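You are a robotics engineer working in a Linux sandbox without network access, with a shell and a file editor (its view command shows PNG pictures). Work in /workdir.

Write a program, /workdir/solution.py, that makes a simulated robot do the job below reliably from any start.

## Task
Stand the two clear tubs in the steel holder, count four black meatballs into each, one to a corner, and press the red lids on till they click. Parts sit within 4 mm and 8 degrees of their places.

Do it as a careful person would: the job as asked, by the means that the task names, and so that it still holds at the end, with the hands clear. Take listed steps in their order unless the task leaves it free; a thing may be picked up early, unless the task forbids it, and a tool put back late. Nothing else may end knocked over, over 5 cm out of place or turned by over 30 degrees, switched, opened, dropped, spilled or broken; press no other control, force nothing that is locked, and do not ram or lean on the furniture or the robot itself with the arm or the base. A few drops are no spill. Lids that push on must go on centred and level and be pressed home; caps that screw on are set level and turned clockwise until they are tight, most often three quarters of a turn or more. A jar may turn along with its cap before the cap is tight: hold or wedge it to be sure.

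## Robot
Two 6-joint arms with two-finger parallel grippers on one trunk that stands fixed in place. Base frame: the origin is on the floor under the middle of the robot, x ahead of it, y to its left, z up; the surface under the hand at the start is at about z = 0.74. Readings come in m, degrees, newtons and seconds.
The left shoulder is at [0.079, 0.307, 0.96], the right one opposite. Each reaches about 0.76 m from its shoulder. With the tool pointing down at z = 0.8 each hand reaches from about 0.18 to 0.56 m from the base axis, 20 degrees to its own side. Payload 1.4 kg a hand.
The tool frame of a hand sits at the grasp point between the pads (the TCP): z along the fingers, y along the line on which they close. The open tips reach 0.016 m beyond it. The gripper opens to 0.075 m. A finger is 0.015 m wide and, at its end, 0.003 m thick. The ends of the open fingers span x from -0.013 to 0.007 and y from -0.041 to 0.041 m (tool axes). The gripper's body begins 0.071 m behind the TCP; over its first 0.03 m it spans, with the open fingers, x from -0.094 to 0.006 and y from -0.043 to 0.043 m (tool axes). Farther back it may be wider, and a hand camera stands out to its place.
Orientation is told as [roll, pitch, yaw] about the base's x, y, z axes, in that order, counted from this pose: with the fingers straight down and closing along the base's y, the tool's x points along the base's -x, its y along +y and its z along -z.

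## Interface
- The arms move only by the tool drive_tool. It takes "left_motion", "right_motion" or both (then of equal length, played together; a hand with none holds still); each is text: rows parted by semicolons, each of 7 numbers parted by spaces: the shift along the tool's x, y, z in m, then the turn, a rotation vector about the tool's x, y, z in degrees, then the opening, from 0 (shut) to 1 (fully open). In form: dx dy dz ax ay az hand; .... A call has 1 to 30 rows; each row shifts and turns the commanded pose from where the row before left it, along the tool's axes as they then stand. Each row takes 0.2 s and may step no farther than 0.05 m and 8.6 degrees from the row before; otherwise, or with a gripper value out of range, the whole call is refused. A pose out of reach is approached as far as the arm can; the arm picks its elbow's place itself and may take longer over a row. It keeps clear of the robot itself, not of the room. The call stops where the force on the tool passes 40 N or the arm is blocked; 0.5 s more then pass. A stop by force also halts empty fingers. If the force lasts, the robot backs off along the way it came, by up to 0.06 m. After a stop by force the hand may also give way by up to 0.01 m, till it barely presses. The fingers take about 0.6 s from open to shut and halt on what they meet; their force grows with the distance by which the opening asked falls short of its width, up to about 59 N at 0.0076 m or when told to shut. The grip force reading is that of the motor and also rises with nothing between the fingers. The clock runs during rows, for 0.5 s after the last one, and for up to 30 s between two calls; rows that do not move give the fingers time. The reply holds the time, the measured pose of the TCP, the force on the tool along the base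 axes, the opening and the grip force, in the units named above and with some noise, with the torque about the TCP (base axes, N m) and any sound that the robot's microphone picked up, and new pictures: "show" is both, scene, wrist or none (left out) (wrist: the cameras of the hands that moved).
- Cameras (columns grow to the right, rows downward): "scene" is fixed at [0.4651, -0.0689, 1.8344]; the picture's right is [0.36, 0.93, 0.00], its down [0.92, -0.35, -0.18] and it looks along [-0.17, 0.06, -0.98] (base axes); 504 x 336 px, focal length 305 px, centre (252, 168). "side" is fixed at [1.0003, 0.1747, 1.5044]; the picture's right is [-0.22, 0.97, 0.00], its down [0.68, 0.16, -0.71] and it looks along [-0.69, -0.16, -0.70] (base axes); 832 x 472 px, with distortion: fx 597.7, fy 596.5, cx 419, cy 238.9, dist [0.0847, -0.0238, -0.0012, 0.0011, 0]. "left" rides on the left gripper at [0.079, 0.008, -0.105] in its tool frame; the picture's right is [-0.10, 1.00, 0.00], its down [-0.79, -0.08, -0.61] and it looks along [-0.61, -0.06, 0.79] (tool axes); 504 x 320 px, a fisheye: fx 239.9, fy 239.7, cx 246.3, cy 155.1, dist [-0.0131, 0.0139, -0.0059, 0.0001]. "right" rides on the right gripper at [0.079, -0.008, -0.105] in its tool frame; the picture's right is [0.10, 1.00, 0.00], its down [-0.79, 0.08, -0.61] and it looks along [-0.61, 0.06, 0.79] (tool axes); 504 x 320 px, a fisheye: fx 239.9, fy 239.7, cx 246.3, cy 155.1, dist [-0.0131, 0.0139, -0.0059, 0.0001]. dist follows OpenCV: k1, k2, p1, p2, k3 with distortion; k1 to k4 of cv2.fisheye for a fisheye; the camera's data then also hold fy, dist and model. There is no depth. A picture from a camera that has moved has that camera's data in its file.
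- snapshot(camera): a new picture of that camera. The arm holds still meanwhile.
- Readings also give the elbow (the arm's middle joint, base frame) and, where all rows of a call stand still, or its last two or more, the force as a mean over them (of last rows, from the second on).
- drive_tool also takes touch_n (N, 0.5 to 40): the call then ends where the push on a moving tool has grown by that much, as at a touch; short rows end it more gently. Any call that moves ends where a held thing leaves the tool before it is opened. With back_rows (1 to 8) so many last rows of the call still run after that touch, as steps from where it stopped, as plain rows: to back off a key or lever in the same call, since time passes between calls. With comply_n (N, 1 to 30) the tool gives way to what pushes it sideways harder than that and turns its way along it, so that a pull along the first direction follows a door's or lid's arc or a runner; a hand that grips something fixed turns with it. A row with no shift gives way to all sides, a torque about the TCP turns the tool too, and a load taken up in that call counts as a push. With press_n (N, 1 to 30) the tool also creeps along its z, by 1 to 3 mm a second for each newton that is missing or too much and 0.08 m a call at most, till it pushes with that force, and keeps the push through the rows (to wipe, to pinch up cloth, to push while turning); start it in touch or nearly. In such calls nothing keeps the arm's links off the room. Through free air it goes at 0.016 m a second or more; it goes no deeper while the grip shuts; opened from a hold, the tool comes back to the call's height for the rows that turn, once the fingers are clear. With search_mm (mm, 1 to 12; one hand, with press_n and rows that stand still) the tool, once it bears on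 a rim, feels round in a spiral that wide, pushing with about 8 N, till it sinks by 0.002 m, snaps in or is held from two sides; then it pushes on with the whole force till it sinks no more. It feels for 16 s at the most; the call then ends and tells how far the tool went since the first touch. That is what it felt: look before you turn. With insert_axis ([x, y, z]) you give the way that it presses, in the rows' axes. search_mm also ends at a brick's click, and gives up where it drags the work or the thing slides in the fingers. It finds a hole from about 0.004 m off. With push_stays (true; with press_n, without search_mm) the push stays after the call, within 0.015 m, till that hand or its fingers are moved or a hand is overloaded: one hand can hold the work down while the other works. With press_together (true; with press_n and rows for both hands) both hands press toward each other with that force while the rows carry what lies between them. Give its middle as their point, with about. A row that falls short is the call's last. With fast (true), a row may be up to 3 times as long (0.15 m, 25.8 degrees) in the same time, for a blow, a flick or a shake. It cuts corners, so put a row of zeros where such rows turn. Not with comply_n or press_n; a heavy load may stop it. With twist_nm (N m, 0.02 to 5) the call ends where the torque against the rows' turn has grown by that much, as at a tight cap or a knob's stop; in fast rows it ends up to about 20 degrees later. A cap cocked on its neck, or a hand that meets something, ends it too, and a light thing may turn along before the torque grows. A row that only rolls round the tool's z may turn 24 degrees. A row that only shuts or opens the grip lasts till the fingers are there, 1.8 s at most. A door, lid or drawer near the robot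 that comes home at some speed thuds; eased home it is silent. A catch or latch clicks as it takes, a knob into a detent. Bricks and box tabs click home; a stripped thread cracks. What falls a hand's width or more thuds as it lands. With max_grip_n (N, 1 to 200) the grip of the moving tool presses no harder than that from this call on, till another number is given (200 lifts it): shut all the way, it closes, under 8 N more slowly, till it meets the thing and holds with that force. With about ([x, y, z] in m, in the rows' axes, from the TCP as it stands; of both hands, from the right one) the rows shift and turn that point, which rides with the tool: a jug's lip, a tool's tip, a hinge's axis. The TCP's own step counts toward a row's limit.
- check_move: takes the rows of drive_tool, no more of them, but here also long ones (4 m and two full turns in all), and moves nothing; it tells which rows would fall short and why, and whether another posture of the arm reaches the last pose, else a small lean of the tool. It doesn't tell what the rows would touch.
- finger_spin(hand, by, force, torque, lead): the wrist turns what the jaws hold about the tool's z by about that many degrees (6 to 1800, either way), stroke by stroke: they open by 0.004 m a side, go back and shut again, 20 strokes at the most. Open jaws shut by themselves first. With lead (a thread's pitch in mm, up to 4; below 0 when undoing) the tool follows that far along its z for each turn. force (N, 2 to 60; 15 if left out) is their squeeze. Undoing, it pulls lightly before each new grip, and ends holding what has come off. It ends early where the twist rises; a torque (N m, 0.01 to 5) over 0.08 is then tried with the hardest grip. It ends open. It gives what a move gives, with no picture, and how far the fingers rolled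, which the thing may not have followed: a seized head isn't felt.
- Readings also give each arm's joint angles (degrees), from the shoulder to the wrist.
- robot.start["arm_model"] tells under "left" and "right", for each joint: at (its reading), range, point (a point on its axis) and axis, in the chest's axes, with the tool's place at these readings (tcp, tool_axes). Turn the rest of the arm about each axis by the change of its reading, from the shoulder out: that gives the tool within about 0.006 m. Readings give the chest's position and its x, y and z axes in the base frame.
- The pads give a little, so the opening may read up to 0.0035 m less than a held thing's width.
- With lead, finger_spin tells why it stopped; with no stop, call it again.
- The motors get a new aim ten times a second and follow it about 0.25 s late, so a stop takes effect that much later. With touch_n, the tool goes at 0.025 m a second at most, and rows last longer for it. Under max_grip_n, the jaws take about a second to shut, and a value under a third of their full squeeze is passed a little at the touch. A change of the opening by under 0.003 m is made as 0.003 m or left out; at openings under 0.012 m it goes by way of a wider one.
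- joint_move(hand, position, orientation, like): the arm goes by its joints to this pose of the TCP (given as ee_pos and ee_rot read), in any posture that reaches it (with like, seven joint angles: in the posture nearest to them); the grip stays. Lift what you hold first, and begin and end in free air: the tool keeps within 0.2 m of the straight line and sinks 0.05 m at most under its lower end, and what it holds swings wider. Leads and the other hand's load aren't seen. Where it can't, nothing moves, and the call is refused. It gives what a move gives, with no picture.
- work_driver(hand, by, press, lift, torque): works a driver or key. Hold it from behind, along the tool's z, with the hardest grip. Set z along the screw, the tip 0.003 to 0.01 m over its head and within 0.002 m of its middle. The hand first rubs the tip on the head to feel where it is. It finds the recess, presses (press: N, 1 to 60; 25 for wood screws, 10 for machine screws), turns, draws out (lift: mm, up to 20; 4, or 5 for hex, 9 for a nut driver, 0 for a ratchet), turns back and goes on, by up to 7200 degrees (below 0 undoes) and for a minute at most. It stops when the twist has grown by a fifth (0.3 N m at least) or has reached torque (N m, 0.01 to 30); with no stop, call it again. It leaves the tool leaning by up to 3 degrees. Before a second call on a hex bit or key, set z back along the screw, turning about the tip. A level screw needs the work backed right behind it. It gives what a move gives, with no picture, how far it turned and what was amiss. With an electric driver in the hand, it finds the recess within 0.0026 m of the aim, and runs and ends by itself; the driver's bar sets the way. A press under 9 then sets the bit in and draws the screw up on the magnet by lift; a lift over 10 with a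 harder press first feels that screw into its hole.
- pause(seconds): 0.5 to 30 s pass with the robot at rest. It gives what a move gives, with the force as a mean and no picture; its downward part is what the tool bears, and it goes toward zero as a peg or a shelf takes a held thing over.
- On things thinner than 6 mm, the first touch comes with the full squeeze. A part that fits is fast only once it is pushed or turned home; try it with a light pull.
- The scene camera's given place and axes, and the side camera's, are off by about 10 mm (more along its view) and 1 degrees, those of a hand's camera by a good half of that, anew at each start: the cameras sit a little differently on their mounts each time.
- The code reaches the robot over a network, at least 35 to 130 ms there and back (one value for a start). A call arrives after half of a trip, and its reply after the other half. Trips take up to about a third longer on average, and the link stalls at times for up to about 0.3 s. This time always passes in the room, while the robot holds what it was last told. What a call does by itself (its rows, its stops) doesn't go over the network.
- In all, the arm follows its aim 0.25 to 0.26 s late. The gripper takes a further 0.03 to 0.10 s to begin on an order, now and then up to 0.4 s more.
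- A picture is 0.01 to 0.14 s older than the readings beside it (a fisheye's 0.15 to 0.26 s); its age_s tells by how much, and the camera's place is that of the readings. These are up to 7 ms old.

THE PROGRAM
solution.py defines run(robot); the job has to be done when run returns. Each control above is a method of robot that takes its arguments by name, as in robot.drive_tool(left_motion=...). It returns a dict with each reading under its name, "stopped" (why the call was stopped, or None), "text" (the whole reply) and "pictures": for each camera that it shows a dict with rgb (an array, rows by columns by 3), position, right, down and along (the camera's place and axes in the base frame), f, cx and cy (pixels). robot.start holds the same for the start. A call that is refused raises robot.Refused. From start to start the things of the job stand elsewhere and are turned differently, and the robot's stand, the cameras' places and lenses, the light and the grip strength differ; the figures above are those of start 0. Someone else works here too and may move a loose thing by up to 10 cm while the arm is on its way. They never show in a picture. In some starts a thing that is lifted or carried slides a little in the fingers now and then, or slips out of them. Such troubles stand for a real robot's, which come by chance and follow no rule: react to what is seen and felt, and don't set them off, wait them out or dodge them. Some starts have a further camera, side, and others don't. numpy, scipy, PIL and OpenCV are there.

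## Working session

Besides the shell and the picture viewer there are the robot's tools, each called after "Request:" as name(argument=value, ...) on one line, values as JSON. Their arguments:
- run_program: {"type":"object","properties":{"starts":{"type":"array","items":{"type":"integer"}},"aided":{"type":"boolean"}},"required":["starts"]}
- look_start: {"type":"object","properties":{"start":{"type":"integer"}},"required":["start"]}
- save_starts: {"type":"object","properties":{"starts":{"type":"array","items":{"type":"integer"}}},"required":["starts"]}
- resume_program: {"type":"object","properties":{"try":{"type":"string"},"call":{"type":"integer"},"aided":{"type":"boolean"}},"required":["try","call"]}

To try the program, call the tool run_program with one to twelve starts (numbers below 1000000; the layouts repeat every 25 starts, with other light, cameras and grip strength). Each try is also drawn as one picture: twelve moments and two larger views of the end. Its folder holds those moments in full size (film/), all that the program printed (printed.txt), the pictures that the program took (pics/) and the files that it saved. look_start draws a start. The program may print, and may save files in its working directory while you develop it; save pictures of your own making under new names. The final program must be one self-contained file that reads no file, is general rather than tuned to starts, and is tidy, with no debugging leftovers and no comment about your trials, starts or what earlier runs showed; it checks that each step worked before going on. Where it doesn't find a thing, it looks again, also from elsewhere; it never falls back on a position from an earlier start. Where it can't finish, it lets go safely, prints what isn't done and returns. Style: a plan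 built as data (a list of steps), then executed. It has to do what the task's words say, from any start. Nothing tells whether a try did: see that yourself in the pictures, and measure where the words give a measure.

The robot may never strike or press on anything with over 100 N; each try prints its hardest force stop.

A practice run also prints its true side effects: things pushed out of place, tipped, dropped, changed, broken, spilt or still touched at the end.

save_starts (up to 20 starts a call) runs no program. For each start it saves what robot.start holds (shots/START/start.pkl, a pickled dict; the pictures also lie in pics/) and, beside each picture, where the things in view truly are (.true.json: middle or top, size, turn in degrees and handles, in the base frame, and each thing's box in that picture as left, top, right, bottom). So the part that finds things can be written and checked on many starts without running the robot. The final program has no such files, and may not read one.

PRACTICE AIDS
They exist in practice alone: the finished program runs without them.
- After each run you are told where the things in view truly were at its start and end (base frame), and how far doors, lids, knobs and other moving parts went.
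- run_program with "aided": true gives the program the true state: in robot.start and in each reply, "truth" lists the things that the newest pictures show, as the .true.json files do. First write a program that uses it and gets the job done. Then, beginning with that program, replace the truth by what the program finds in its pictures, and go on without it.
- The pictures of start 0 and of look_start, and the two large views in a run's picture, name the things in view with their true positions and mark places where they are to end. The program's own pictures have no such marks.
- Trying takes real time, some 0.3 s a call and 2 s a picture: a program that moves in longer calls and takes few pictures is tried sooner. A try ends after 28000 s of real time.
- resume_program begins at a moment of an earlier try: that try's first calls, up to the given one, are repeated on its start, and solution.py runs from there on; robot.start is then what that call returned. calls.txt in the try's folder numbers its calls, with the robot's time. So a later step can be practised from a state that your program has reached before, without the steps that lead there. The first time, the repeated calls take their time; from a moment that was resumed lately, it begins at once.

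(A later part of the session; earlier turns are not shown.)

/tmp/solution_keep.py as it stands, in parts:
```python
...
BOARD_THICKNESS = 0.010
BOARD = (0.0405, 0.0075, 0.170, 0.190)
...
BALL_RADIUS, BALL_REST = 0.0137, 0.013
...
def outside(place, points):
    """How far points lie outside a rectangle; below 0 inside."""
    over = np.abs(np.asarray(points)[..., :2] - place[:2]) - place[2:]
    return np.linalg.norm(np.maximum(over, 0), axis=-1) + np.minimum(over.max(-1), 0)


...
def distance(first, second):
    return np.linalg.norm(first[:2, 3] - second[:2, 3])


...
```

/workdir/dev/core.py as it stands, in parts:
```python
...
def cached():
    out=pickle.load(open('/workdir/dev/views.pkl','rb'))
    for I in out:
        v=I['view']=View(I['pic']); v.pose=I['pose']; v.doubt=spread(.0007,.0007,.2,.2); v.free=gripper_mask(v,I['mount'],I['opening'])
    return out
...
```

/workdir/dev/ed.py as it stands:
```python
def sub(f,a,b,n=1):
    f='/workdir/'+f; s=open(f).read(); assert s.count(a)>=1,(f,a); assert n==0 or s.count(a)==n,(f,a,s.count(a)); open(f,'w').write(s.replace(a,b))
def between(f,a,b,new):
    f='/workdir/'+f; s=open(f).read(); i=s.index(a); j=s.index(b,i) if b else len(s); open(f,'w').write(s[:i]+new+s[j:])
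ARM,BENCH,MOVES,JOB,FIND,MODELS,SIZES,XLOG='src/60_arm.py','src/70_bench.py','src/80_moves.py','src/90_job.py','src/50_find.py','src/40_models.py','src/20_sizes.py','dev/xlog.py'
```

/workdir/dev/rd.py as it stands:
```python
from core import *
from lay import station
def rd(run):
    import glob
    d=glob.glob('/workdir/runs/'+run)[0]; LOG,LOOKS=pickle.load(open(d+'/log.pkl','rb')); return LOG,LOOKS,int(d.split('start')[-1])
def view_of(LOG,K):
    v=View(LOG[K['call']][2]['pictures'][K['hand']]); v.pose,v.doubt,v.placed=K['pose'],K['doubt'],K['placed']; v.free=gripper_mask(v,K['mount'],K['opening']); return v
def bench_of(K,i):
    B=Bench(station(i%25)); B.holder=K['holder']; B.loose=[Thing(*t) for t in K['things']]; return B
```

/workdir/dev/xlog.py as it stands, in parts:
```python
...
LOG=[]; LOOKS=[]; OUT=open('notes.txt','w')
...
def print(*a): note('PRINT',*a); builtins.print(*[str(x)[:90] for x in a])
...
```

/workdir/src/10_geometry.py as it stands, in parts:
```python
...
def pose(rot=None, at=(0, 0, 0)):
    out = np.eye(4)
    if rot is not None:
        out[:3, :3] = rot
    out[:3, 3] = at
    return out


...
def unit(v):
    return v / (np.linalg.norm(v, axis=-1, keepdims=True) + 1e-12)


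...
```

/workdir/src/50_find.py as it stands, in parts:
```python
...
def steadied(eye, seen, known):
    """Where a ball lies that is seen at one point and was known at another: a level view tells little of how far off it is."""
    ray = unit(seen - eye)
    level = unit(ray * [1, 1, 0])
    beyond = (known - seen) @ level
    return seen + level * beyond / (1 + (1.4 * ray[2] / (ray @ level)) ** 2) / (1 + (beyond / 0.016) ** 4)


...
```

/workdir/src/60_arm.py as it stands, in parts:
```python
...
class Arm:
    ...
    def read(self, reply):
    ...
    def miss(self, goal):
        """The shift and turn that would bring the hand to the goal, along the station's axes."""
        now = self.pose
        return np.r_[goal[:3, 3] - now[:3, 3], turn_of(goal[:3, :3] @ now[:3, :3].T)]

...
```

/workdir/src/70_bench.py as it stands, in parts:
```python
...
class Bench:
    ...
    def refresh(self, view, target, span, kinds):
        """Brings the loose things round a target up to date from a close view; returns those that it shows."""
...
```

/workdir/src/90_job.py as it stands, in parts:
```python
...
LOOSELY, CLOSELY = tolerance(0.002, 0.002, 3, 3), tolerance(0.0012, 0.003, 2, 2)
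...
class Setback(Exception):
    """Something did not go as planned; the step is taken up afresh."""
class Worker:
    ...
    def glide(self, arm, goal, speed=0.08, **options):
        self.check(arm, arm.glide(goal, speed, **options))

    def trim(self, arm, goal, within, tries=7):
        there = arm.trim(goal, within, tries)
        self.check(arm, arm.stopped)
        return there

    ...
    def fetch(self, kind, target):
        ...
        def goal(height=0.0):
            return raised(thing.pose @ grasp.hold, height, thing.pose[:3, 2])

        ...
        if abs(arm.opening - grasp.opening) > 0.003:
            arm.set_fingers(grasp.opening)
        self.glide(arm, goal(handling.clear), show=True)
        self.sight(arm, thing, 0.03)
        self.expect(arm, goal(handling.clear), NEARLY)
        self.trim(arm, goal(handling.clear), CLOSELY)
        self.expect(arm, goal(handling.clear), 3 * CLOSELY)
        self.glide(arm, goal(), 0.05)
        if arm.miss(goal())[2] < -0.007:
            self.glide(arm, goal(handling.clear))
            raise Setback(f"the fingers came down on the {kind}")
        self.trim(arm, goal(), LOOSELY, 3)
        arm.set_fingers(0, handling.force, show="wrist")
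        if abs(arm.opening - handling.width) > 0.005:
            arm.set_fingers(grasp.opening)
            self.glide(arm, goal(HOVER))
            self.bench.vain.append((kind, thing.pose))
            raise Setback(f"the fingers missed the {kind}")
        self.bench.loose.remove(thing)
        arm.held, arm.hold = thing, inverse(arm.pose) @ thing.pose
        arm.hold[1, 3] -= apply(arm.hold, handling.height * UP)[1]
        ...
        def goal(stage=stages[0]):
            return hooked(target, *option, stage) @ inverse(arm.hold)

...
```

View /tmp/show.png

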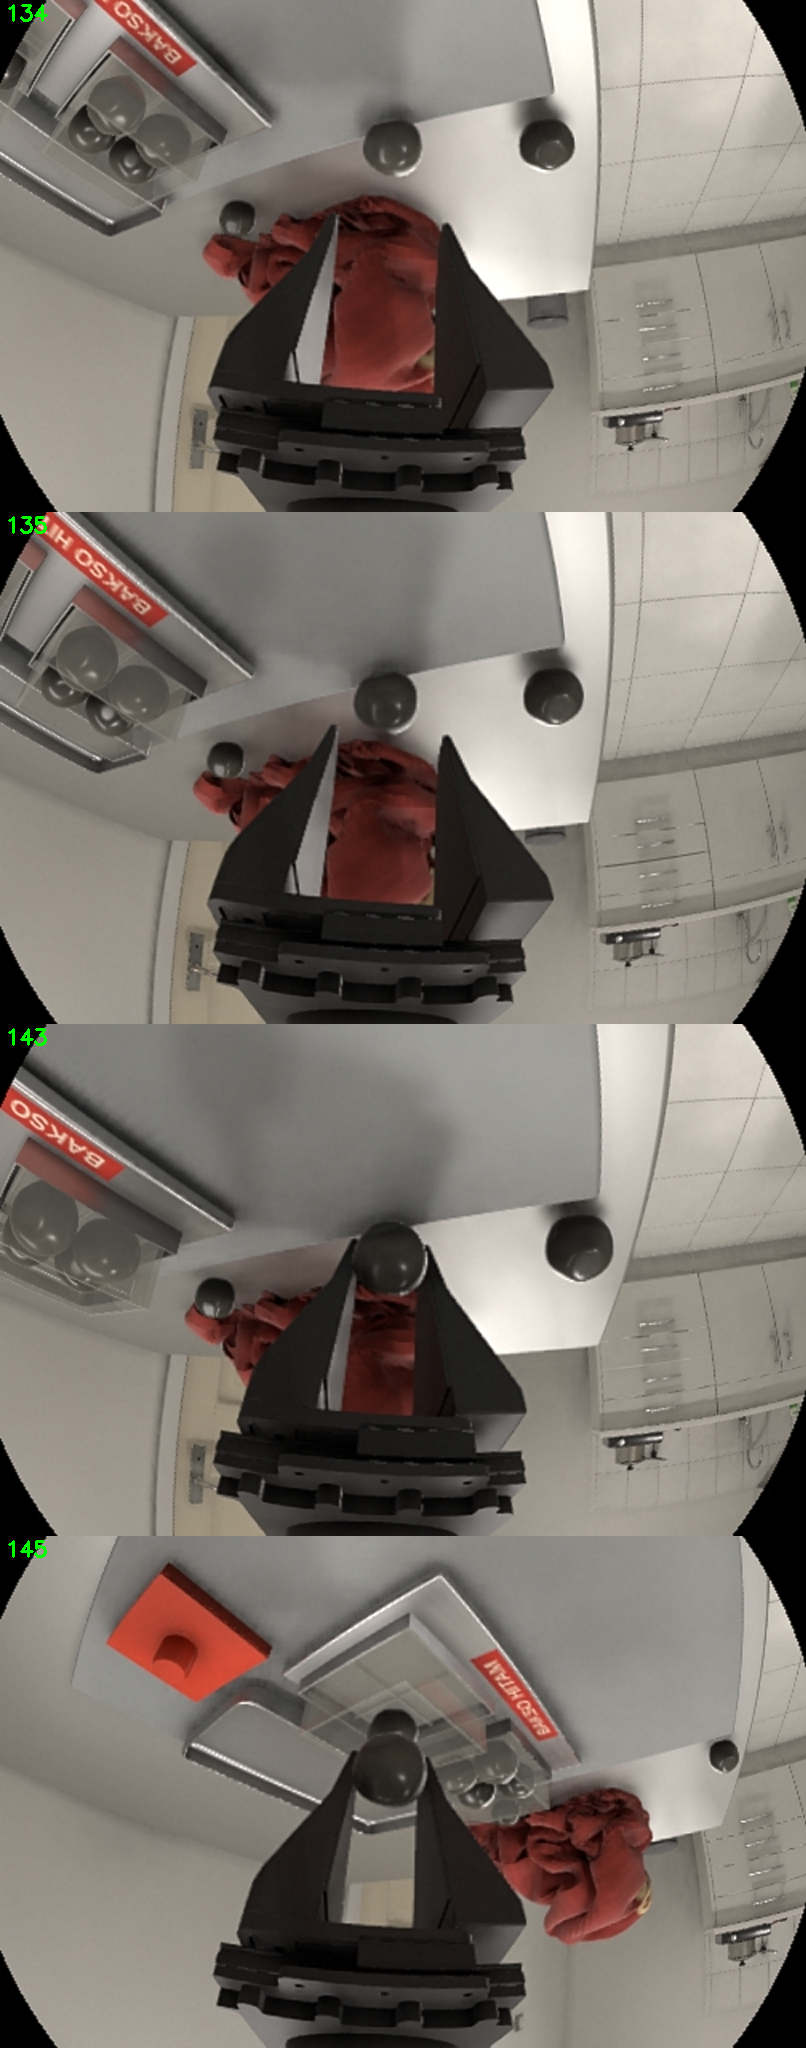

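```bash
cd /workdir; cat > /tmp/g.py <<'E'
import glob,re,numpy as np
rows=[]
for f in sorted(glob.glob('runs/01[4-9]*/notes.txt')+glob.glob('runs/02[1-9]*/notes.txt')):
    L=open(f).read().split('\n'); kind=None
    for i,l in enumerate(L):
        m=re.search(r'grasp \w+ (\w+) (\[.*?\]).*lean (\d+)',l)
        if m: kind,pos,lean=m.group(1),m.group(2),int(m.group(3))
        m=re.search(r'fingers 0.0 -> ([\d.]+) ([\d.]+)N',l)
        if m and kind=='ball' and float(m.group(1))>15 and 'trim' in L[i-1]:
            t=np.array([float(v) for v in re.search(r'\[([^\[\]]*)\]$',L[i-1]).group(1).split()])
            errs=[]
            for l2 in L[i+1:i+30]:
                if 'fingers' in l2 or 'PRINT' in l2: break
                m2=re.search(r'held err \[([^\]]*)\]',l2)
                if m2: errs.append([float(v) for v in m2.group(1).split()])
            if len(errs)>1: rows.append((np.linalg.norm(errs[-1][:2]),float(m.group(1)),float(m.group(2)),t[2],lean,pos,f[5:17],l[:6],errs[-1]))
print(len(rows),np.percentile([r[0] for r in rows],[50,90,95,99]))
print('open',np.percentile([r[1] for r in rows],[0,1,3,5,10,50,90,100]))
print('missz',np.percentile([r[3] for r in rows],[0,1,3,5,10,50,90,100]))
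for r in sorted(rows,reverse=True)[:22]: print('%.1f'%r[0],r[1:])
print('small openings')
for r in sorted(rows,key=lambda r:r[1])[:22]: print('%.1f'%r[0],r[1:])
print('blocked')
for r in sorted(rows,key=lambda r:r[3])[:12]: print('%.1f'%r[0],r[1:])
E
python /tmp/g.py
```

```text
388 [1.36014705 2.69702686 3.64576865 6.48187136]
open [24.6   24.887 25.2   25.3   25.5   26.7   28.2   29.7  ]
missz [-5.6   -3.965 -1.939 -1.8   -1.53  -0.5    1.13   3.3  ]
12.4 (26.2, 6.2, np.float64(2.1), 46, '[-130, 56, 13]', '016_start335', '[191] ', [1.8, -12.3, 2.1])
12.3 (25.5, 5.1, np.float64(-4.9), 27, '[-128, -103, 13]', '026_start709', '[143] ', [-9.5, 7.8, -7.5])
9.0 (25.9, 7.2, np.float64(0.1), 50, '[-106, 236, 3]', '025_start615', '[292] ', [7.0, 5.6, 3.9])
7.1 (25.9, 7.7, np.float64(-5.6), 19, '[185, 160, 13]', '025_start615', '[89]  ', [-6.9, -1.5, -8.5])
6.4 (27.0, 10.9, np.float64(-4.5), 46, '[-67, 220, 3]', '015_start310', '[223] ', [5.7, -2.9, 3.2])
5.8 (26.1, 7.7, np.float64(-1.6), 41, '[-1, 91, 14]', '017_start313', '[312] ', [-4.1, 4.1, 0.0])
4.7 (26.7, 9.7, np.float64(-1.7), 46, '[-173, 26, 3]', '015_start308', '[171] ', [-0.2, -4.7, 1.7])
4.5 (26.1, 8.5, np.float64(-2.0), 27, '[-166, 45, 3]', '026_start709', '[180] ', [3.0, -3.4, 1.7])
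4.2 (25.8, 8.4, np.float64(-0.9), 35, '[21, -134, 13]', '025_start613', '[152] ', [0.5, -4.2, 1.4])
4.1 (26.0, 9.7, np.float64(-0.3), 27, '[160, 176, 13]', '025_start623', '[55]  ', [0.9, 4.0, -0.3])
4.1 (25.8, 5.8, np.float64(-1.2), 35, '[18, -134, 13]', '022_start613', '[160] ', [-0.9, -4.0, 1.8])
4.1 (27.6, 4.7, np.float64(-0.8), 35, '[-104, 173, 14]', '014_start102', '[182] ', [-4.0, -0.7, -3.2])
4.0 (25.6, 3.0, np.float64(1.2), 27, '[-150, 72, 3]', '015_start312', '[129] ', [2.2, 3.4, 1.0])
3.9 (25.5, 3.0, np.float64(1.4), 41, '[-157, 0, 3]', '025_start633', '[195] ', [-3.9, 0.6, -0.4])
3.9 (28.9, 3.6, np.float64(1.5), 0, '[16, 109, 14]', '014_start103', '[72]  ', [-2.9, 2.6, -2.8])
3.8 (26.7, 6.9, np.float64(-1.0), 28, '[-167, 28, 3]', '015_start324', '[130] ', [-3.6, -1.2, -1.1])
3.7 (26.4, 5.9, np.float64(-1.1), 35, '[-128, -44, 13]', '017_start313', '[181] ', [-0.3, 3.7, -1.0])
3.7 (26.6, 8.6, np.float64(-1.1), 27, '[-36, 103, 14]', '025_start615', '[157] ', [1.7, 3.3, 7.4])
3.7 (27.8, 6.0, np.float64(-0.3), 0, '[113, -94, 13]', '022_start613', '[324] ', [-2.6, 2.6, 3.3])
3.7 (28.9, 4.8, np.float64(-1.6), 41, '[62, 118, 14]', '014_start138', '[79]  ', [-3.6, -0.7, -0.7])
3.6 (28.2, 4.5, np.float64(0.2), 41, '[-160, 200, 3]', '014_start205', '[195] ', [3.6, -0.2, 1.5])
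3.6 (25.8, 3.3, np.float64(-1.2), 46, '[-130, 57, 13]', '015_start310', '[147] ', [3.5, -0.6, 6.3])
small openings
2.6 (24.6, 5.1, np.float64(-1.7), 19, '[75, 150, 14]', '025_start611', '[208] ', [2.6, 0.1, 2.5])
1.1 (24.8, 5.3, np.float64(0.0), 27, '[64, 175, 14]', '019_start448', '[169] ', [-0.6, -0.9, -0.4])
1.0 (24.8, 5.6, np.float64(0.5), 0, '[50, 105, 14]', '021_start522', '[193] ', [0.7, 0.7, -0.3])
1.8 (24.8, 4.3, np.float64(1.6), 19, '[73, 152, 14]', '025_start623', '[185] ', [1.8, -0.4, 1.8])
0.3 (24.9, 5.7, np.float64(-1.0), 27, '[-153, -145, 3]', '019_start436', '[90]  ', [-0.3, 0.1, -0.6])
0.2 (24.9, 8.0, np.float64(-0.5), 35, '[21, 224, 3]', '019_start436', '[469] ', [0.2, 0.1, 0.3])
1.8 (25.1, 7.3, np.float64(-0.2), 27, '[-40, 228, 3]', '022_start601', '[151] ', [1.0, -1.5, -0.2])
2.0 (25.1, 6.4, np.float64(-1.4), 27, '[-150, 71, 3]', '026_start712', '[176] ', [0.2, 2.0, 0.6])
0.9 (25.2, 8.6, np.float64(0.5), 10, '[-30, 94, 14]', '014_start209', '[97]  ', [0.8, 0.4, -1.9])
2.2 (25.2, 7.5, np.float64(-1.3), 27, '[-33, 112, 14]', '016_start335', '[54]  ', [-1.8, -1.2, -0.1])
2.0 (25.2, 9.4, np.float64(-1.3), 0, '[138, -11, 13]', '016_start335', '[161] ', [1.9, 0.7, 1.0])
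0.4 (25.2, 9.1, np.float64(0.4), 0, '[66, 109, 14]', '017_start321', '[122] ', [-0.2, 0.3, -1.6])
1.6 (25.2, 6.9, np.float64(-1.8), 27, '[-145, -102, 3]', '017_start321', '[162] ', [1.2, 1.0, 0.3])
2.2 (25.2, 6.3, np.float64(-0.2), 19, '[80, 154, 14]', '019_start436', '[228] ', [2.2, 0.2, -0.5])
0.8 (25.2, 8.3, np.float64(-1.3), 0, '[140, -12, 13]', '019_start436', '[341] ', [0.1, 0.8, 1.0])
0.3 (25.2, 4.3, np.float64(-0.8), 10, '[141, -12, 13]', '019_start438', '[299] ', [0.0, -0.3, 0.8])
0.9 (25.2, 8.1, np.float64(-0.7), 0, '[64, 155, 14]', '021_start522', '[73]  ', [-0.9, -0.3, -0.2])
3.0 (25.2, 8.0, np.float64(-0.2), 35, '[-54, 136, 14]', '025_start623', '[145] ', [-0.3, -3.0, 0.1])
1.9 (25.2, 8.1, np.float64(-0.5), 0, '[77, -102, 13]', '025_start623', '[259] ', [1.9, 0.1, 2.1])
0.7 (25.3, 9.5, np.float64(0.7), 19, '[-88, 139, 14]', '014_start204', '[108] ', [-0.6, -0.4, 0.5])
2.4 (25.3, 8.8, np.float64(-1.0), 0, '[152, 146, 13]', '016_start333', '[91]  ', [-1.9, -1.4, 2.1])
1.6 (25.3, 9.1, np.float64(-0.4), 10, '[-153, -144, 3]', '025_start611', '[66]  ', [1.2, 1.0, 2.4])
blocked
7.1 (25.9, 7.7, np.float64(-5.6), 19, '[185, 160, 13]', '025_start615', '[89]  ', [-6.9, -1.5, -8.5])
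12.3 (25.5, 5.1, np.float64(-4.9), 27, '[-128, -103, 13]', '026_start709', '[143] ', [-9.5, 7.8, -7.5])
6.4 (27.0, 10.9, np.float64(-4.5), 46, '[-67, 220, 3]', '015_start310', '[223] ', [5.7, -2.9, 3.2])
1.5 (26.3, 6.4, np.float64(-4.4), 27, '[-88, 155, 14]', '021_start519', '[194] ', [0.8, -1.3, -0.4])
1.5 (26.9, 7.8, np.float64(-3.9), 19, '[-20, 241, 3]', '021_start514', '[116] ', [1.4, -0.5, -0.5])
3.2 (26.2, 9.9, np.float64(-3.7), 27, '[11, 225, 3]', '025_start615', '[223] ', [2.2, -2.3, 1.5])
0.9 (27.9, 9.0, np.float64(-3.2), 46, '[-68, 221, 3]', '016_start335', '[219] ', [0.7, -0.6, 0.7])
0.7 (26.6, 5.6, np.float64(-2.0), 41, '[-20, 240, 3]', '019_start436', '[329] ', [0.1, 0.7, -1.2])
1.2 (26.9, 7.2, np.float64(-2.0), 46, '[-153, 29, 3]', '019_start448', '[331] ', [0.7, -1.0, -0.7])
1.4 (25.8, 8.8, np.float64(-2.0), 10, '[64, 154, 14]', '026_start700', '[92]  ', [-1.4, 0.2, -2.1])
1.2 (25.8, 3.8, np.float64(-2.0), 10, '[-31, 94, 14]', '026_start709', '[113] ', [0.2, -1.2, -0.7])
4.5 (26.1, 8.5, np.float64(-2.0), 27, '[-166, 45, 3]', '026_start709', '[180] ', [3.0, -3.4, 1.7])
```

```bash
cd /workdir/dev; cat core.py; cat > /tmp/e.py <<'E'
import sys; sys.path.insert(0,'/workdir/dev')
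from ed import *
sub(FIND,'''    """Where a ball lies that is seen at one point and was known at another: a level view tells little of how far off it is."""
    ray = unit(seen - eye)
''','''    """Where a ball lies that is seen at one point and was known at another.

    A level view tells little of how far off it is nor, by the board's edge, whether it lies on the board or the table.
    """
    ray = unit(seen - eye)
    other = seen + ray * (known[2] - seen[2]) / ray[2]
    if (outside(BOARD, other) < 0.006) == (known[2] > BALL_REST - BOARD_THICKNESS / 2):
        seen = min(seen, other, key=lambda point: np.linalg.norm((point - known)[:2]))
''')
sub(JOB,'''        if arm.miss(goal())[2] < -0.007:
            self.glide(arm, goal(handling.clear))
            raise Setback(f"the fingers came down on the {kind}")
        self.trim(arm, goal(), LOOSELY, 3)
''','''        if arm.miss(goal())[2] > -0.007:
            self.trim(arm, goal(), LOOSELY, 3)
        if arm.miss(goal())[2] < -min(0.004 + 0.001 * len(arm.shunned), 0.007):
            self.glide(arm, goal(handling.clear))
            raise Setback(f"the fingers do not get down round the {kind}")
''')
E
cp -r ../src /tmp/src_old; cat > t_edge.py <<'E'
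import sys,glob,re
from rd import *
np.set_printoptions(precision=1,suppress=True,linewidth=220)
out={}
for d in sorted(glob.glob('/workdir/runs/02[1-6]*')):
    run=d.split('/')[-1]
    try: LOG,LOOKS,i=rd(run)
    except Exception: continue
    calls={int(m.group(1)) for m in re.finditer(r"\[(\d+)\]   shown .*ball \d",open(d+'/notes.txt').read())}
    for K in LOOKS:
        if K['call'] not in calls or K['held']: continue
        B=bench_of(K,i); B.loose=[t for t in B.loose if t.kind!='ball' or abs(t.pose[0,3])>.09 or abs(t.pose[1,3])>.05]
        balls=[t for t in B.loose if t.kind=='ball']
        if not balls: continue
        t=min(balls,key=lambda t:distance(t.pose,K['tool']))
        if not -0.02<outside(BOARD,t.pose[:3,3])<0.03: continue
        T=[x[1] for x in K['truth'] if 'ball' in x[0]]
        true=min(T,key=lambda c:np.linalg.norm(c-t.pose[:3,3])); e0=t.pose[:3,3]-true
        v=view_of(LOG,K); ok=t in B.refresh(v,t,0.03,{'ball'})
        e=(t.pose[:3,3]-true)*1e3
        print(run,K['call'],ok,'out %.0f'%(outside(BOARD,true)*1e3),e0*1e3,e,'BAD'*int(abs(e[2])>5),flush=True)
E
(OMP_NUM_THREADS=1 python t_edge.py > /tmp/edge_old.txt 2>&1; python /tmp/e.py;  OMP_NUM_THREADS=1 python t_edge.py > /tmp/edge_new.txt 2>&1); wc -l /tmp/edge_*; grep BAD /tmp/edge_old.txt; echo; grep BAD /tmp/edge_new.txt; diff /tmp/edge_old.txt /tmp/edge_new.txt
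```

```text
import glob as _g, pickle, sys
for _f in sorted(_g.glob('/workdir/src/[0-9]*.py')): exec(compile(open(_f).read(),_f,'exec'))
import geo, data
from geo import save, load
np.set_printoptions(precision=2,suppress=True,linewidth=200)
U=np.array([1e3,1e3,1e3,57.3,57.3,57.3])
def tool_of(r,h): return geo.tool(r,h)
def overlay(view,edges,seen,s=2,im=None,col=(0,255,0),gamma=1):
    if im is None: im=cv2.resize((255*(view.rgb/255)**gamma).astype(np.uint8),None,fx=s,fy=s,interpolation=cv2.INTER_CUBIC)
    for e in edges:
        uv=view.pixels(apply(seen,np.linspace(e.a,e.b,max(3,int(np.linalg.norm(np.subtract(e.a,e.b))/.006)))))
        for u in np.clip(uv,-50,2000): cv2.circle(im,(int(((u[0]+.5)*s-.5)*16),int(((u[1]+.5)*s-.5)*16)),12,col,-1,cv2.LINE_AA,4)
    return im
def bundle(items,make,par,psig,iters=5,tries=20):
    """items: dict(view,seen,doubt,boxes,mask,...); make(par,item,eye)->edges"""
    par0=par.copy()
    for it in range(iters):
        H=np.diag(1/psig**2); g=(par0-par)/psig**2; sup=[]; rs=[]; G={}
        for I in items:
            v=I['view']; m=I.get('mask',v.free); bx=I['boxes'](par) if 'boxes' in I else ()
            f=fit_edges(v,lambda eye:make(par,I,eye),I['seen'],I['doubt'],bx,m,tries); I['fit']=f
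            if f.count<6 or f.support<I.get('min',.3): continue
            sup.append(f.support)
            eye=inverse(f.pose)[:3,3]; E=make(par,I,eye); pc,ow=cut_up(v,E,f.pose,bx,m)
            J,wh,st=edge_peaks(v,E,pc,ow,f.pose,np.eye(6)*1e-12,m)
            bl=1.5 if it<iters-2 else .8
            mt=12*st*np.exp(-.5*(wh/bl)**2); sh=mt/(1+mt.sum(1,keepdims=True)); w=sh.sum(1)/.5*np.array([E[o].weight for o in ow]); r=(sh*wh).sum(1)/(sh.sum(1)+1e-9); rs.append(r[w>.8])
            fr=np.array([np.linalg.norm(p[3]-E[o].a)/np.linalg.norm(np.subtract(E[o].b,E[o].a)) for p,o in zip(pc,ow)])
            K=np.zeros((len(ow),len(par)))
            for k in range(len(par)):
                q=par.copy();q[k]+=1e-5; E2=make(q,I,eye)
                if len(E2)!=len(E): continue
                d=np.array([E2[o].a+t*np.subtract(E2[o].b,E2[o].a) for o,t in zip(ow,fr)])-pc[:,3]
                K[:,k]=(J[:,:3]*d).sum(1)/1e-5
            r=r+J@six_of(inverse(I['seen'])@f.pose)
            Z=G.setdefault(I.get('group',id(I)),[np.linalg.inv(I['doubt']),0,0])
            Z[0]=Z[0]+J.T@(J*w[:,None]); Z[1]=Z[1]+J.T@(K*w[:,None]); Z[2]=Z[2]+J.T@(w*r)
            H+=K.T@(K*w[:,None]); g+=K.T@(w*r)
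        for A,B,a in G.values(): H-=B.T@np.linalg.solve(A,B); g-=B.T@np.linalg.solve(A,a)
        par=par+np.linalg.solve(H,g)
        print(it,len(sup),'support %.2f'%np.mean(sup),'rms %.2f'%np.concatenate(rs).std())
    return par,np.sqrt(np.diag(np.linalg.inv(H)))
def cached():
    out=pickle.load(open('/workdir/dev/views.pkl','rb'))
    for I in out:
        v=I['view']=View(I['pic']); v.pose=I['pose']; v.doubt=spread(.0007,.0007,.2,.2); v.free=gripper_mask(v,I['mount'],I['opening'])
    return out
def crop(view,at,half=.06,size=400,im=None,s=1,stretch=False):
    c=view.project(np.array(at)); r=int(half*view.focal[0]/np.linalg.norm(view.eye-at)*1.15)
    im=view.rgb if im is None else im; k=size/(2*r*s)
    M=np.array([[k,0,size/2-k*((c[0]+.5)*s-.5)],[0,k,size/2-k*((c[1]+.5)*s-.5)]]); o=cv2.warpAffine(im.astype(np.float32),M,(size,size),flags=cv2.INTER_CUBIC)
    if stretch: lo,hi=np.percentile(o[o>0],[25,99]) if (o>0).any() else (0,1); o=(o-lo)/(hi-lo)*200+30
    return np.clip(o,0,255).astype(np.uint8)
def fixed(cam=None):
    out=[I for I in pickle.load(open('/workdir/dev/fixed.pkl','rb')) if cam in(None,I['cam'])]
    for I in out: v=I['view']=View(I['pic']); v.pose=I['pose']; v.doubt=spread(.0015,.001,.2,.2); v.free=I['free'].astype(np.float32)
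    return out
  57 /tmp/edge_new.txt
  57 /tmp/edge_old.txt
 114 total
025_start615 208 True out 14 [ 2.   1.3 -0. ] [ 2.5 -8.4 10. ] BAD
025_start615 209 True out 14 [ 2.5 -8.4 10. ] [  2.6 -10.6  10. ] BAD
026_start709 135 True out -3 [-1.6 -0.2 -0. ] [ -9.    4.8 -10. ] BAD

025_start615 209 True out 14 [ 2.5 -8.4 10. ] [  2.6 -10.6  10. ] BAD
30c30
< 025_start615 208 True out 14 [ 2.   1.3 -0. ] [ 2.5 -8.4 10. ] BAD
---
> 025_start615 208 True out 14 [ 2.   1.3 -0. ] [ 1.7 -0.4 -0. ] 
51c51
< 026_start709 135 True out -3 [-1.6 -0.2 -0. ] [ -9.    4.8 -10. ] BAD
---
> 026_start709 135 True out -3 [-1.6 -0.2 -0. ] [-0.6  0.3 -0. ] 
```

```bash
cd /workdir; dev/mk dev/xlog.py; OMP_NUM_THREADS=1 timeout 500 python dev/smoke.py '008*' 70 | tail -3
```

```text
stand tub 1 in the holder: the tub caught on the holder
stand tub 2 in the holder: the tub caught on the holder
cut
```

Request:
run_program(starts=[801,803,804,805,807,810], aided=true)

```text
start 801: the program ran to its end; ended at 650 s after 229 calls; force stops 0; side effects: none; picture: runs/027_start801/film.png
truly, at the start (base frame, m): portion tub middle [0.425, 0.148, 0.766], turned 128.0 degrees; boiled meatball middle [0.558, -0.053, 0.764], turned -100.0 degrees; boiled meatball middle [0.68, -0.108, 0.753], turned -132.0 degrees; boiled meatball middle [0.495, -0.134, 0.764], turned -97.0 degrees; boiled meatball middle [0.459, -0.17, 0.764], turned -42.0 degrees; portion tub middle [0.308, 0.003, 0.767], turned -135.0 degrees; boiled meatball middle [0.619, -0.179, 0.753], turned -147.0 degrees; boiled meatball middle [0.394, -0.264, 0.763], turned 3.0 degrees; boiled meatball middle [0.528, -0.168, 0.764], turned -167.0 degrees; boiled meatball middle [0.494, -0.201, 0.764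], turned -33.0 degrees; tub lid middle [0.257, -0.104, 0.762], turned -135.0 degrees; tub lid middle [0.349, -0.196, 0.762], turned -135.0 degrees; tub holder middle [0.429, -0.047, 0.759], turned -135.0 degrees; grey work board middle [0.407, -0.081, 0.753], turned -135.0 degrees; red t-shirt middle [0.632, 0.148, 0.784], its own corners (two of the hem, then the upper outer ends) [[0.572, 0.076, 0.743], [0.626, 0.169, 0.742], [0.667, 0.0, 0.752], [0.541, 0.141, 0.741]], the middle of its top edge [0.733, 0.203, 0.745], 12% lying open
truly, at the end (base frame, m): portion tub middle [0.402, -0.087, 0.775], turned 45.0 degrees; boiled meatball middle [0.402, -0.108, 0.773], turned -128.0 degrees; boiled meatball middle [0.402, -0.066, 0.773], turned -121.0 degrees; boiled meatball middle [0.469, 0.001, 0.773], turned -63.0 degrees; boiled meatball middle [0.425, -0.088, 0.773], turned -29.0 degrees; portion tub middle [0.469, -0.021, 0.775], turned -135.0 degrees; boiled meatball middle [0.38, -0.087, 0.773], turned -130.0 degrees; boiled meatball middle [0.491, -0.023, 0.773], turned 99.0 degrees; boiled meatball middle [0.444, -0.021, 0.773], turned -146.0 degrees; boiled meatball middle [0.469, -0.043, 0.773], turned -20.0 degrees; tub lid middle [0.469, -0.021, 0.798], turned -45.0 degrees; tub lid middle [0.402, -0.087, 0.798], turned -136.0 degrees

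start 803: the program ran to its end; ended at 664 s after 256 calls; force stops 0; side effects: none; picture: runs/027_start803/film.png
truly, at the start (base frame, m): portion tub middle [0.411, -0.043, 0.767], turned -124.0 degrees; boiled meatball middle [0.569, -0.208, 0.764], turned -20.0 degrees; boiled meatball middle [0.582, -0.088, 0.751], turned -64.0 degrees; boiled meatball middle [0.495, -0.276, 0.764], turned -97.0 degrees; boiled meatball middle [0.459, -0.311, 0.764], turned -42.0 degrees; portion tub middle [0.317, -0.109, 0.767], turned 47.0 degrees; boiled meatball middle [0.285, -0.315, 0.763], turned 41.0 degrees; boiled meatball middle [0.525, -0.044, 0.753], turned -37.0 degrees; boiled meatball middle [0.415, -0.425, 0.763], turned -49.0 degrees; boiled meatball middle [0.493, -0.343, 0.764], turned -33.0 degrees; tub lid middle [0.257, -0.245, 0.762], turned -135.0 degrees; tub lid middle [0.358, -0.35, 0.762], turned -129.0 degrees; grey work board middle [0.407, -0.223, 0.753], turned -135.0 degrees; tub holder middle [0.429, -0.189, 0.759], turned -135.0 degrees; red t-shirt middle [0.632, 0.006, 0.784], its own corners (two of the hem, then the upper outer ends) [[0.572, -0.066, 0.744], [0.626, 0.027, 0.742], [0.667, -0.142, 0.752], [0.541, 0.0, 0.741]], the middle of its top edge [0.733, 0.062, 0.745], 12% lying open
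truly, at the end (base frame, m): portion tub middle [0.47, -0.161, 0.775], turned -135.0 degrees; boiled meatball middle [0.426, -0.228, 0.773], turned -5.0 degrees; boiled meatball middle [0.402, -0.251, 0.771], turned -76.0 degrees; boiled meatball middle [0.445, -0.162, 0.773], turned -78.0 degrees; boiled meatball middle [0.472, -0.183, 0.773], turned -31.0 degrees; portion tub middle [0.402, -0.228, 0.775], turned 45.0 degrees; boiled meatball middle [0.378, -0.228, 0.773], turned 51.0 degrees; boiled meatball middle [0.399, -0.206, 0.773], turned -36.0 degrees; boiled meatball middle [0.47, -0.137, 0.773], turned 10.0 degrees; boiled meatball middle [0.493, -0.158, 0.773], turned -36.0 degrees; tub lid middle [0.402, -0.228, 0.798], turned -135.0 degrees; tub lid middle [0.47, -0.161, 0.798], turned -135.0 degrees; grey work board middle [0.407, -0.223, 0.753], turned -135.0 degrees; tub holder middle [0.429, -0.189, 0.759], turned -135.0 degrees
see that 4 balls sit in the corners of tub 1: a ball lies off its place

start 804: the program ran to its end; ended at 641 s after 240 calls; force stops 0; side effects: none; picture: runs/027_start804/film.png
truly, at the start (base frame, m): portion tub middle [0.39, 0.074, 0.767], turned -40.0 degrees; boiled meatball middle [0.64, -0.214, 0.753], turned 113.0 degrees; boiled meatball middle [0.399, -0.358, 0.763], turned -130.0 degrees; boiled meatball middle [0.588, -0.154, 0.764], turned 27.0 degrees; boiled meatball middle [0.459, -0.24, 0.764], turned -42.0 degrees; portion tub middle [0.305, -0.05, 0.767], turned -76.0 degrees; boiled meatball middle [0.413, 0.0, 0.763], turned -79.0 degrees; boiled meatball middle [0.45, -0.309, 0.763], turned -8.0 degrees; boiled meatball middle [0.542, -0.025, 0.753],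 turned -34.0 degrees; boiled meatball middle [0.493, -0.272, 0.764], turned -33.0 degrees; tub lid middle [0.257, -0.175, 0.762], turned -135.0 degrees; tub lid middle [0.333, -0.282, 0.762], turned 172.0 degrees; grey work board middle [0.407, -0.152, 0.753], turned -135.0 degrees; tub holder middle [0.429, -0.118, 0.759], turned -135.0 degrees; red t-shirt middle [0.632, 0.077, 0.784], its own corners (two of the hem, then the upper outer ends) [[0.572, 0.005, 0.743], [0.626, 0.098, 0.742], [0.667, -0.071, 0.752], [0.541, 0.071, 0.741]], the middle of its top edge [0.733, 0.133, 0.745], 12% lying open
truly, at the end (base frame, m): portion tub middle [0.47, -0.09, 0.775], turned -45.0 degrees; boiled meatball middle [0.399, -0.182, 0.772], turned 84.0 degrees; boiled meatball middle [0.493, -0.092, 0.773], turned -132.0 degrees; boiled meatball middle [0.378, -0.157, 0.773], turned 21.0 degrees; boiled meatball middle [0.468, -0.112, 0.773], turned -37.0 degrees; portion tub middle [0.401, -0.159, 0.775], turned -135.0 degrees; boiled meatball middle [0.447, -0.09, 0.773], turned -96.0 degrees; boiled meatball middle [0.402, -0.138, 0.773], turned 21.0 degrees; boiled meatball middle [0.424, -0.16, 0.773], turned -56.0 degrees; boiled meatball middle [0.47, -0.068, 0.773], turned -33.0 degrees; tub lid middle [0.47, -0.09, 0.798], turned -135.0 degrees; tub lid middle [0.401, -0.159, 0.798], turned -135.0 degrees
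put ball 1 into tub 2: the ball is not where it was seen
put ball 4 into tub 2: the ball is not where it was seen
see that 4 balls sit in the corners of tub 2: a ball lies off its place

start 805: the program ran to its end; ended at 649 s after 252 calls; force stops 0; side effects: none; picture: runs/027_start805/film.png
truly, at the start (base frame, m): portion tub middle [0.394, 0.037, 0.767], turned -89.0 degrees; boiled meatball middle [0.534, 0.021, 0.751], turned 67.0 degrees; boiled meatball middle [0.531, -0.174, 0.764], turned 6.0 degrees; boiled meatball middle [0.477, -0.207, 0.764], turned 111.0 degrees; boiled meatball middle [0.417, -0.299, 0.763], turned -3.0 degrees; portion tub middle [0.308, -0.067, 0.767], turned -135.0 degrees; boiled meatball middle [0.599, -0.165, 0.764], turned 158.0 degrees; boiled meatball middle [0.563, -0.202, 0.764], turned 78.0 degrees; boiled meatball middle [0.686, -0.146, 0.753], turned -99.0 degrees; boiled meatball middle [0.384, -0.353, 0.763], turned 68.0 degrees; tub lid middle [0.257, -0.175, 0.762], turned -135.0 degrees; tub lid middle [0.349, -0.267, 0.762], turned -135.0 degrees; tub holder middle [0.429, -0.118, 0.759], turned -135.0 degrees; grey work board middle [0.407, -0.152, 0.753], turned -135.0 degrees; red t-shirt middle [0.632, 0.077, 0.784], its own corners (two of the hem, then the upper outer ends) [[0.572, 0.005, 0.743], [0.626, 0.098, 0.742], [0.667, -0.071, 0.752], [0.541, 0.071, 0.741]], the middle of its top edge [0.733, 0.133, 0.745], 12% lying open
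truly, at the end (base frame, m): portion tub middle [0.402, -0.158, 0.775], turned -135.0 degrees; boiled meatball middle [0.401, -0.135, 0.771], turned 51.0 degrees; boiled meatball middle [0.493, -0.089, 0.773], turned 14.0 degrees; boiled meatball middle [0.425, -0.159, 0.773], turned 101.0 degrees; boiled meatball middle [0.471, -0.113, 0.773], turned 27.0 degrees; portion tub middle [0.47, -0.09, 0.775], turned -135.0 degrees; boiled meatball middle [0.379, -0.158, 0.773], turned 172.0 degrees; boiled meatball middle [0.447, -0.091, 0.773], turned 101.0 degrees; boiled meatball middle [0.403, -0.182, 0.773], turned -116.0 degrees; boiled meatball middle [0.471, -0.066, 0.773], turned 108.0 degrees; tub lid middle [0.402, -0.158, 0.798], turned -135.0 degrees; tub lid middle [0.47, -0.09, 0.798], turned -134.0 degrees; grey work board middle [0.407, -0.152, 0.753], turned -135.0 degrees
see that 2 balls sit in the corners of tub 1: a ball lies off its place

start 807: the program ran to its end; ended at 561 s after 206 calls; force stops 0; side effects: none; picture: runs/027_start807/film.png
truly, at the start (base frame, m): portion tub middle [0.367, 0.102, 0.767], turned 59.0 degrees; boiled meatball middle [0.49, -0.005, 0.763], turned 49.0 degrees; boiled meatball middle [0.44, -0.176, 0.764], turned 72.0 degrees; boiled meatball middle [0.401, -0.261, 0.763], turned -118.0 degrees; boiled meatball middle [0.356, -0.307, 0.763], turned -78.0 degrees; portion tub middle [0.251, -0.011, 0.767], turned -99.0 degrees; boiled meatball middle [0.636, -0.142, 0.753], turned 94.0 degrees; boiled meatball middle [0.528, -0.166, 0.764], turned 78.0 degrees; boiled meatball middle [0.439, -0.295, 0.763], turned 117.0 degrees; boiled meatball middle [0.458, -0.237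, 0.764], turned -33.0 degrees; tub lid middle [0.221, -0.139, 0.762], turned -135.0 degrees; tub lid middle [0.276, -0.244, 0.762], turned -26.0 degrees; grey work board middle [0.371, -0.117, 0.753], turned -135.0 degrees; tub holder middle [0.394, -0.083, 0.759], turned -135.0 degrees; red t-shirt middle [0.597, 0.112, 0.784], its own corners (two of the hem, then the upper outer ends) [[0.536, 0.04, 0.743], [0.591, 0.133, 0.742], [0.631, -0.036, 0.752], [0.506, 0.106, 0.741]], the middle of its top edge [0.698, 0.168, 0.745], 12% lying open
truly, at the end (base frame, m): portion tub middle [0.367, -0.122, 0.775], turned 45.0 degrees; boiled meatball middle [0.367, -0.101, 0.773], turned 48.0 degrees; boiled meatball middle [0.389, -0.123, 0.773], turned 88.0 degrees; boiled meatball middle [0.435, -0.078, 0.773], turned -86.0 degrees; boiled meatball middle [0.458, -0.056, 0.773], turned -51.0 degrees; portion tub middle [0.435, -0.054, 0.775], turned -135.0 degrees; boiled meatball middle [0.367, -0.145, 0.773], turned 108.0 degrees; boiled meatball middle [0.414, -0.054, 0.773], turned 94.0 degrees; boiled meatball middle [0.346, -0.122, 0.773], turned 146.0 degrees; boiled meatball middle [0.436, -0.031, 0.773], turned 1.0 degrees; tub lid middle [0.435, -0.054, 0.798], turned -135.0 degrees; tub lid middle [0.367, -0.122, 0.798], turned -45.0 degrees

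start 810: the program ran to its end; ended at 1440 s after 380 calls; force stops 0; side effects: none; picture: runs/027_start810/film.png
truly, at the start (base frame, m): portion tub middle [0.475, 0.017, 0.767], turned 150.0 degrees; boiled meatball middle [0.373, 0.04, 0.753], turned -71.0 degrees; boiled meatball middle [0.602, -0.174, 0.764], turned 6.0 degrees; boiled meatball middle [0.631, -0.068, 0.763], turned -39.0 degrees; boiled meatball middle [0.53, -0.24, 0.764], turned -42.0 degrees; portion tub middle [0.344, -0.044, 0.767], turned 157.0 degrees; boiled meatball middle [0.703, -0.225, 0.753], turned -65.0 degrees; boiled meatball middle [0.674, -0.166, 0.764], turned -158.0 degrees; boiled meatball middle [0.578, -0.269, 0.764], turned 19.0 degrees; boiled meatball middle [0.53, -0.339, 0.763], turned 50.0 degrees; tub lid middle [0.327, -0.175, 0.762], turned -135.0 degrees; tub lid middle [0.411, -0.297, 0.762], turned -1.0 degrees; grey work board middle [0.477, -0.152, 0.753], turned -135.0 degrees; tub holder middle [0.5, -0.118, 0.759], turned -135.0 degrees
truly, at the end (base frame, m): portion tub middle [0.54, -0.089, 0.775], turned 135.0 degrees; boiled meatball middle [0.517, -0.089, 0.773], turned -114.0 degrees; boiled meatball middle [0.562, -0.089, 0.773], turned 4.0 degrees; boiled meatball middle [0.472, -0.18, 0.773], turned -113.0 degrees; boiled meatball middle [0.495, -0.16, 0.773], turned -39.0 degrees; portion tub middle [0.473, -0.158, 0.775], turned 135.0 degrees; boiled meatball middle [0.475, -0.135, 0.773], turned -59.0 degrees; boiled meatball middle [0.45, -0.157, 0.773], turned -155.0 degrees; boiled meatball middle [0.538, -0.068, 0.773], turned 78.0 degrees; boiled meatball middle [0.541, -0.112, 0.773], turned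 62.0 degrees; tub lid middle [0.473, -0.158, 0.798], turned -135.0 degrees; tub lid middle [0.54, -0.089, 0.798], turned 44.0 degrees
put ball 3 into tub 2: the ball is not where it was seen
put ball 3 into tub 2: the ball is not where it was seen
put ball 3 into tub 2: the ball is not where it was seen
put ball 4 into tub 2: the ball is not where it was seen
put ball 4 into tub 2: the ball is not where it was seen
put ball 4 into tub 2: the ball is not where it was seen
put ball 4 into tub 2: the ball is not where it was seen
```

```bash
cd /workdir; python dev/ends.py 27 | head -8; grep -nE "=====|PRINT|ROLL|stock|no grasp|shown \[\]|UNPLACED|MOVED" runs/027_start810/notes.txt | cut -c1-230 | sed -n 12,120p
```

```text
027_start801 -1.6 -1.6 +1.1 -0.6 -0.6 -2.1 +2.4 -0.6
027_start803 +2.6 -2.1 +1.4 +3.0 +1.4 +0.4 +1.4 -3.1
027_start804 +2.0 -2.1 +0.4 -0.6 +2.0 +2.0 -1.9 +1.1
027_start805 +1.1 +1.1 +0.4 +1.7 +1.1 +1.1 +1.1 +1.7
027_start807 -1.6 -1.2 +0.4 -1.6 +1.4 +2.0 -1.6 +1.1
027_start810 +0.4 -0.6 -2.6 +1.1 -1.2 -2.1 +2.0 +1.1
48 [1.4 2.  2.2 2.6 3.  3.1] mean [-0.03  0.09]
max axis [1.  1.  1.  1.  1.7 1.7 1.7 1.7 1.7 1.7 1.7 1.7 1.7 2.4 2.4]
296:[142] ROLL right [-125.9   59.6   13. ] way [ 0.7 -0.7  0. ] true [-127.9   57.3   13. ]
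305:[149] ROLLED [ 0.6  1.7 -5.9]
308:[153] stock ['lid[188, 65]0.96', 'lid[161, -82]0.96', 'ball[-67, 220]0.97', 'ball[-116, 65]0.57']
322:[158] ROLL left [-116.1   65.    13. ] way [-0. -1.  0.] true [-110.2   55.2   12. ]
326:[160] PRINT put ball 3 into tub 2: the ball is not where it was seen
327:[160] ===== put ball 3 into tub 2 cpu 97
331:[162] ROLL right [-66.6 219.9   3. ] way [1. 0. 0.] true [-67.8 219.3   3. ]
339:[167] ROLLED [ 1.   0.  -0.2]
342:[170] stock ['lid[188, 65]0.96', 'lid[161, -82]0.96', 'ball[-49, 218]0.98', 'ball[239, -213]0.42']
349:[173] look r UNPLACED local [0. 0. 0. 0. 0. 0.] 
350:[173] look r UNPLACED local [0. 0. 0. 0. 0. 0.] 
351:[173]   shown []
352:[173] PRINT put ball 3 into tub 2: the ball is not where it was seen
353:[173] ===== put ball 3 into tub 2 cpu 120
355:[173] ROLL right [-49.3 218.2   3. ] way [1. 0. 0.] true [-51.5 217.1   3. ]
364:[183] ROLLED [ 1.8 -0.2  1.1]
367:[186] stock ['lid[188, 65]0.96', 'lid[161, -82]0.96', 'ball[-28, 215]0.86', 'ball[56, -212]0.37']
373:[188]   shown []
374:[188] PRINT put ball 3 into tub 2: the ball is not where it was seen
375:[188] ===== put ball 3 into tub 2 cpu 144
377:[188] ROLL right [-27.7 215.4   3. ] way [1. 0. 0.] true [-29.6 213.6   2. ]
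386:[196] ROLLED [ 1.3  2.3 -3.3]
389:[199] stock ['lid[188, 65]0.96', 'lid[161, -82]0.96', 'ball[-11, 216]0.93', 'ball[-116, 65]0.32']
391:[199] ROLL right [-11.5 215.9   3. ] way [1. 0. 0.] true [-14.1 215.    2. ]
399:[204] ROLLED [-0.2  0.1 -1.9]
402:[207] stock ['lid[188, 65]0.96', 'lid[161, -82]0.96', 'ball[-2, 218]0.99', 'ball[-116, 65]0.32']
456:[232] ===== put ball 4 into tub 2 cpu 219
458:[232] ROLL right [-116.3   65.2   13. ] way [ 0.7 -0.7  0. ] true [-110.2   55.2   12. ]
467:[238] ROLLED [-1.   7.2  4.9]
471:[242] stock ['lid[188, 65]0.96', 'lid[161, -82]0.96', 'ball[-104, 49]0.60']
482:[247]   shown []
483:[247] PRINT put ball 4 into tub 2: the ball is not where it was seen
484:[247] ===== put ball 4 into tub 2 cpu 251
485:[247] no grasp 0
488:[251] stock ['lid[188, 65]0.96', 'lid[163, -82]0.96', 'ball[-104, 49]0.35']
490:[251] ROLL left [-103.6   48.8   13. ] way [-0.3 -1.   0. ] true [-106.    46.7   12. ]
498:[260] ROLLED [ 2.7  5.1 -2.7]
501:[264] stock ['lid[188, 65]0.96', 'lid[161, -82]0.96', 'ball[-116, 28]0.64']
511:[267]   shown []
512:[267] PRINT put ball 4 into tub 2: the ball is not where it was seen
513:[267] ===== put ball 4 into tub 2 cpu 300
514:[267] no grasp 0
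517:[271] stock ['lid[188, 65]0.96', 'lid[161, -82]0.96', 'ball[-116, 28]0.37']
519:[271] ROLL right [-116.2   28.2   13. ] way [ 0.3 -1.   0. ] true [-110.9   24.8   12. ]
528:[280] ROLLED [-4.5  3.2 -2.6]
531:[284] stock ['lid[188, 65]0.96', 'lid[161, -82]0.96', 'ball[-105, 15]0.57']
533:[284] ROLL left [-105.4   15.2   13. ] way [-0.5 -0.9  0. ] true [-107.4   12.8   13. ]
536:[286] PRINT put ball 4 into tub 2: the ball is not where it was seen
537:[286] ===== put ball 4 into tub 2 cpu 358
538:[286] no grasp 0
541:[290] stock ['lid[188, 65]0.96', 'lid[161, -82]0.96', 'ball[-105, 15]0.32']
543:[290] ROLL left [-105.5   15.2   13. ] way [-0.5 -0.9  0. ] true [-107.4   12.8   13. ]
551:[296] ROLLED [3.4 3.5 4.8]
554:[300] stock ['lid[188, 65]0.96', 'lid[161, -82]0.96', 'ball[-177, -12]0.78']
556:[300] ROLL left [-176.8  -11.7    3. ] way [ 0.5 -0.9  0. ] true [-173.9  -12.7    3. ]
559:[302] PRINT put ball 4 into tub 2: the ball is not where it was seen
560:[302] ===== put ball 4 into tub 2 cpu 426
561:[302] no grasp 0
564:[306] stock ['lid[188, 65]0.96', 'lid[161, -82]0.96', 'ball[-177, -12]0.53']
566:[306] ROLL left [-176.8  -11.7    3. ] way [ 0.5 -0.9  0. ] true [-173.9  -12.7    3. ]
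574:[314] ROLLED [2.6 3.1 3.1]
577:[318] stock ['lid[188, 65]0.96', 'lid[161, -82]0.96', 'ball[-151, -26]0.94']
628:[344] ===== count the balls in tub 1 once more cpu 486
633:[345] ===== press the lid onto tub 1 cpu 487
664:[363] ===== count the balls in tub 2 once more cpu 493
669:[364] ===== press the lid onto tub 2 cpu 495
```

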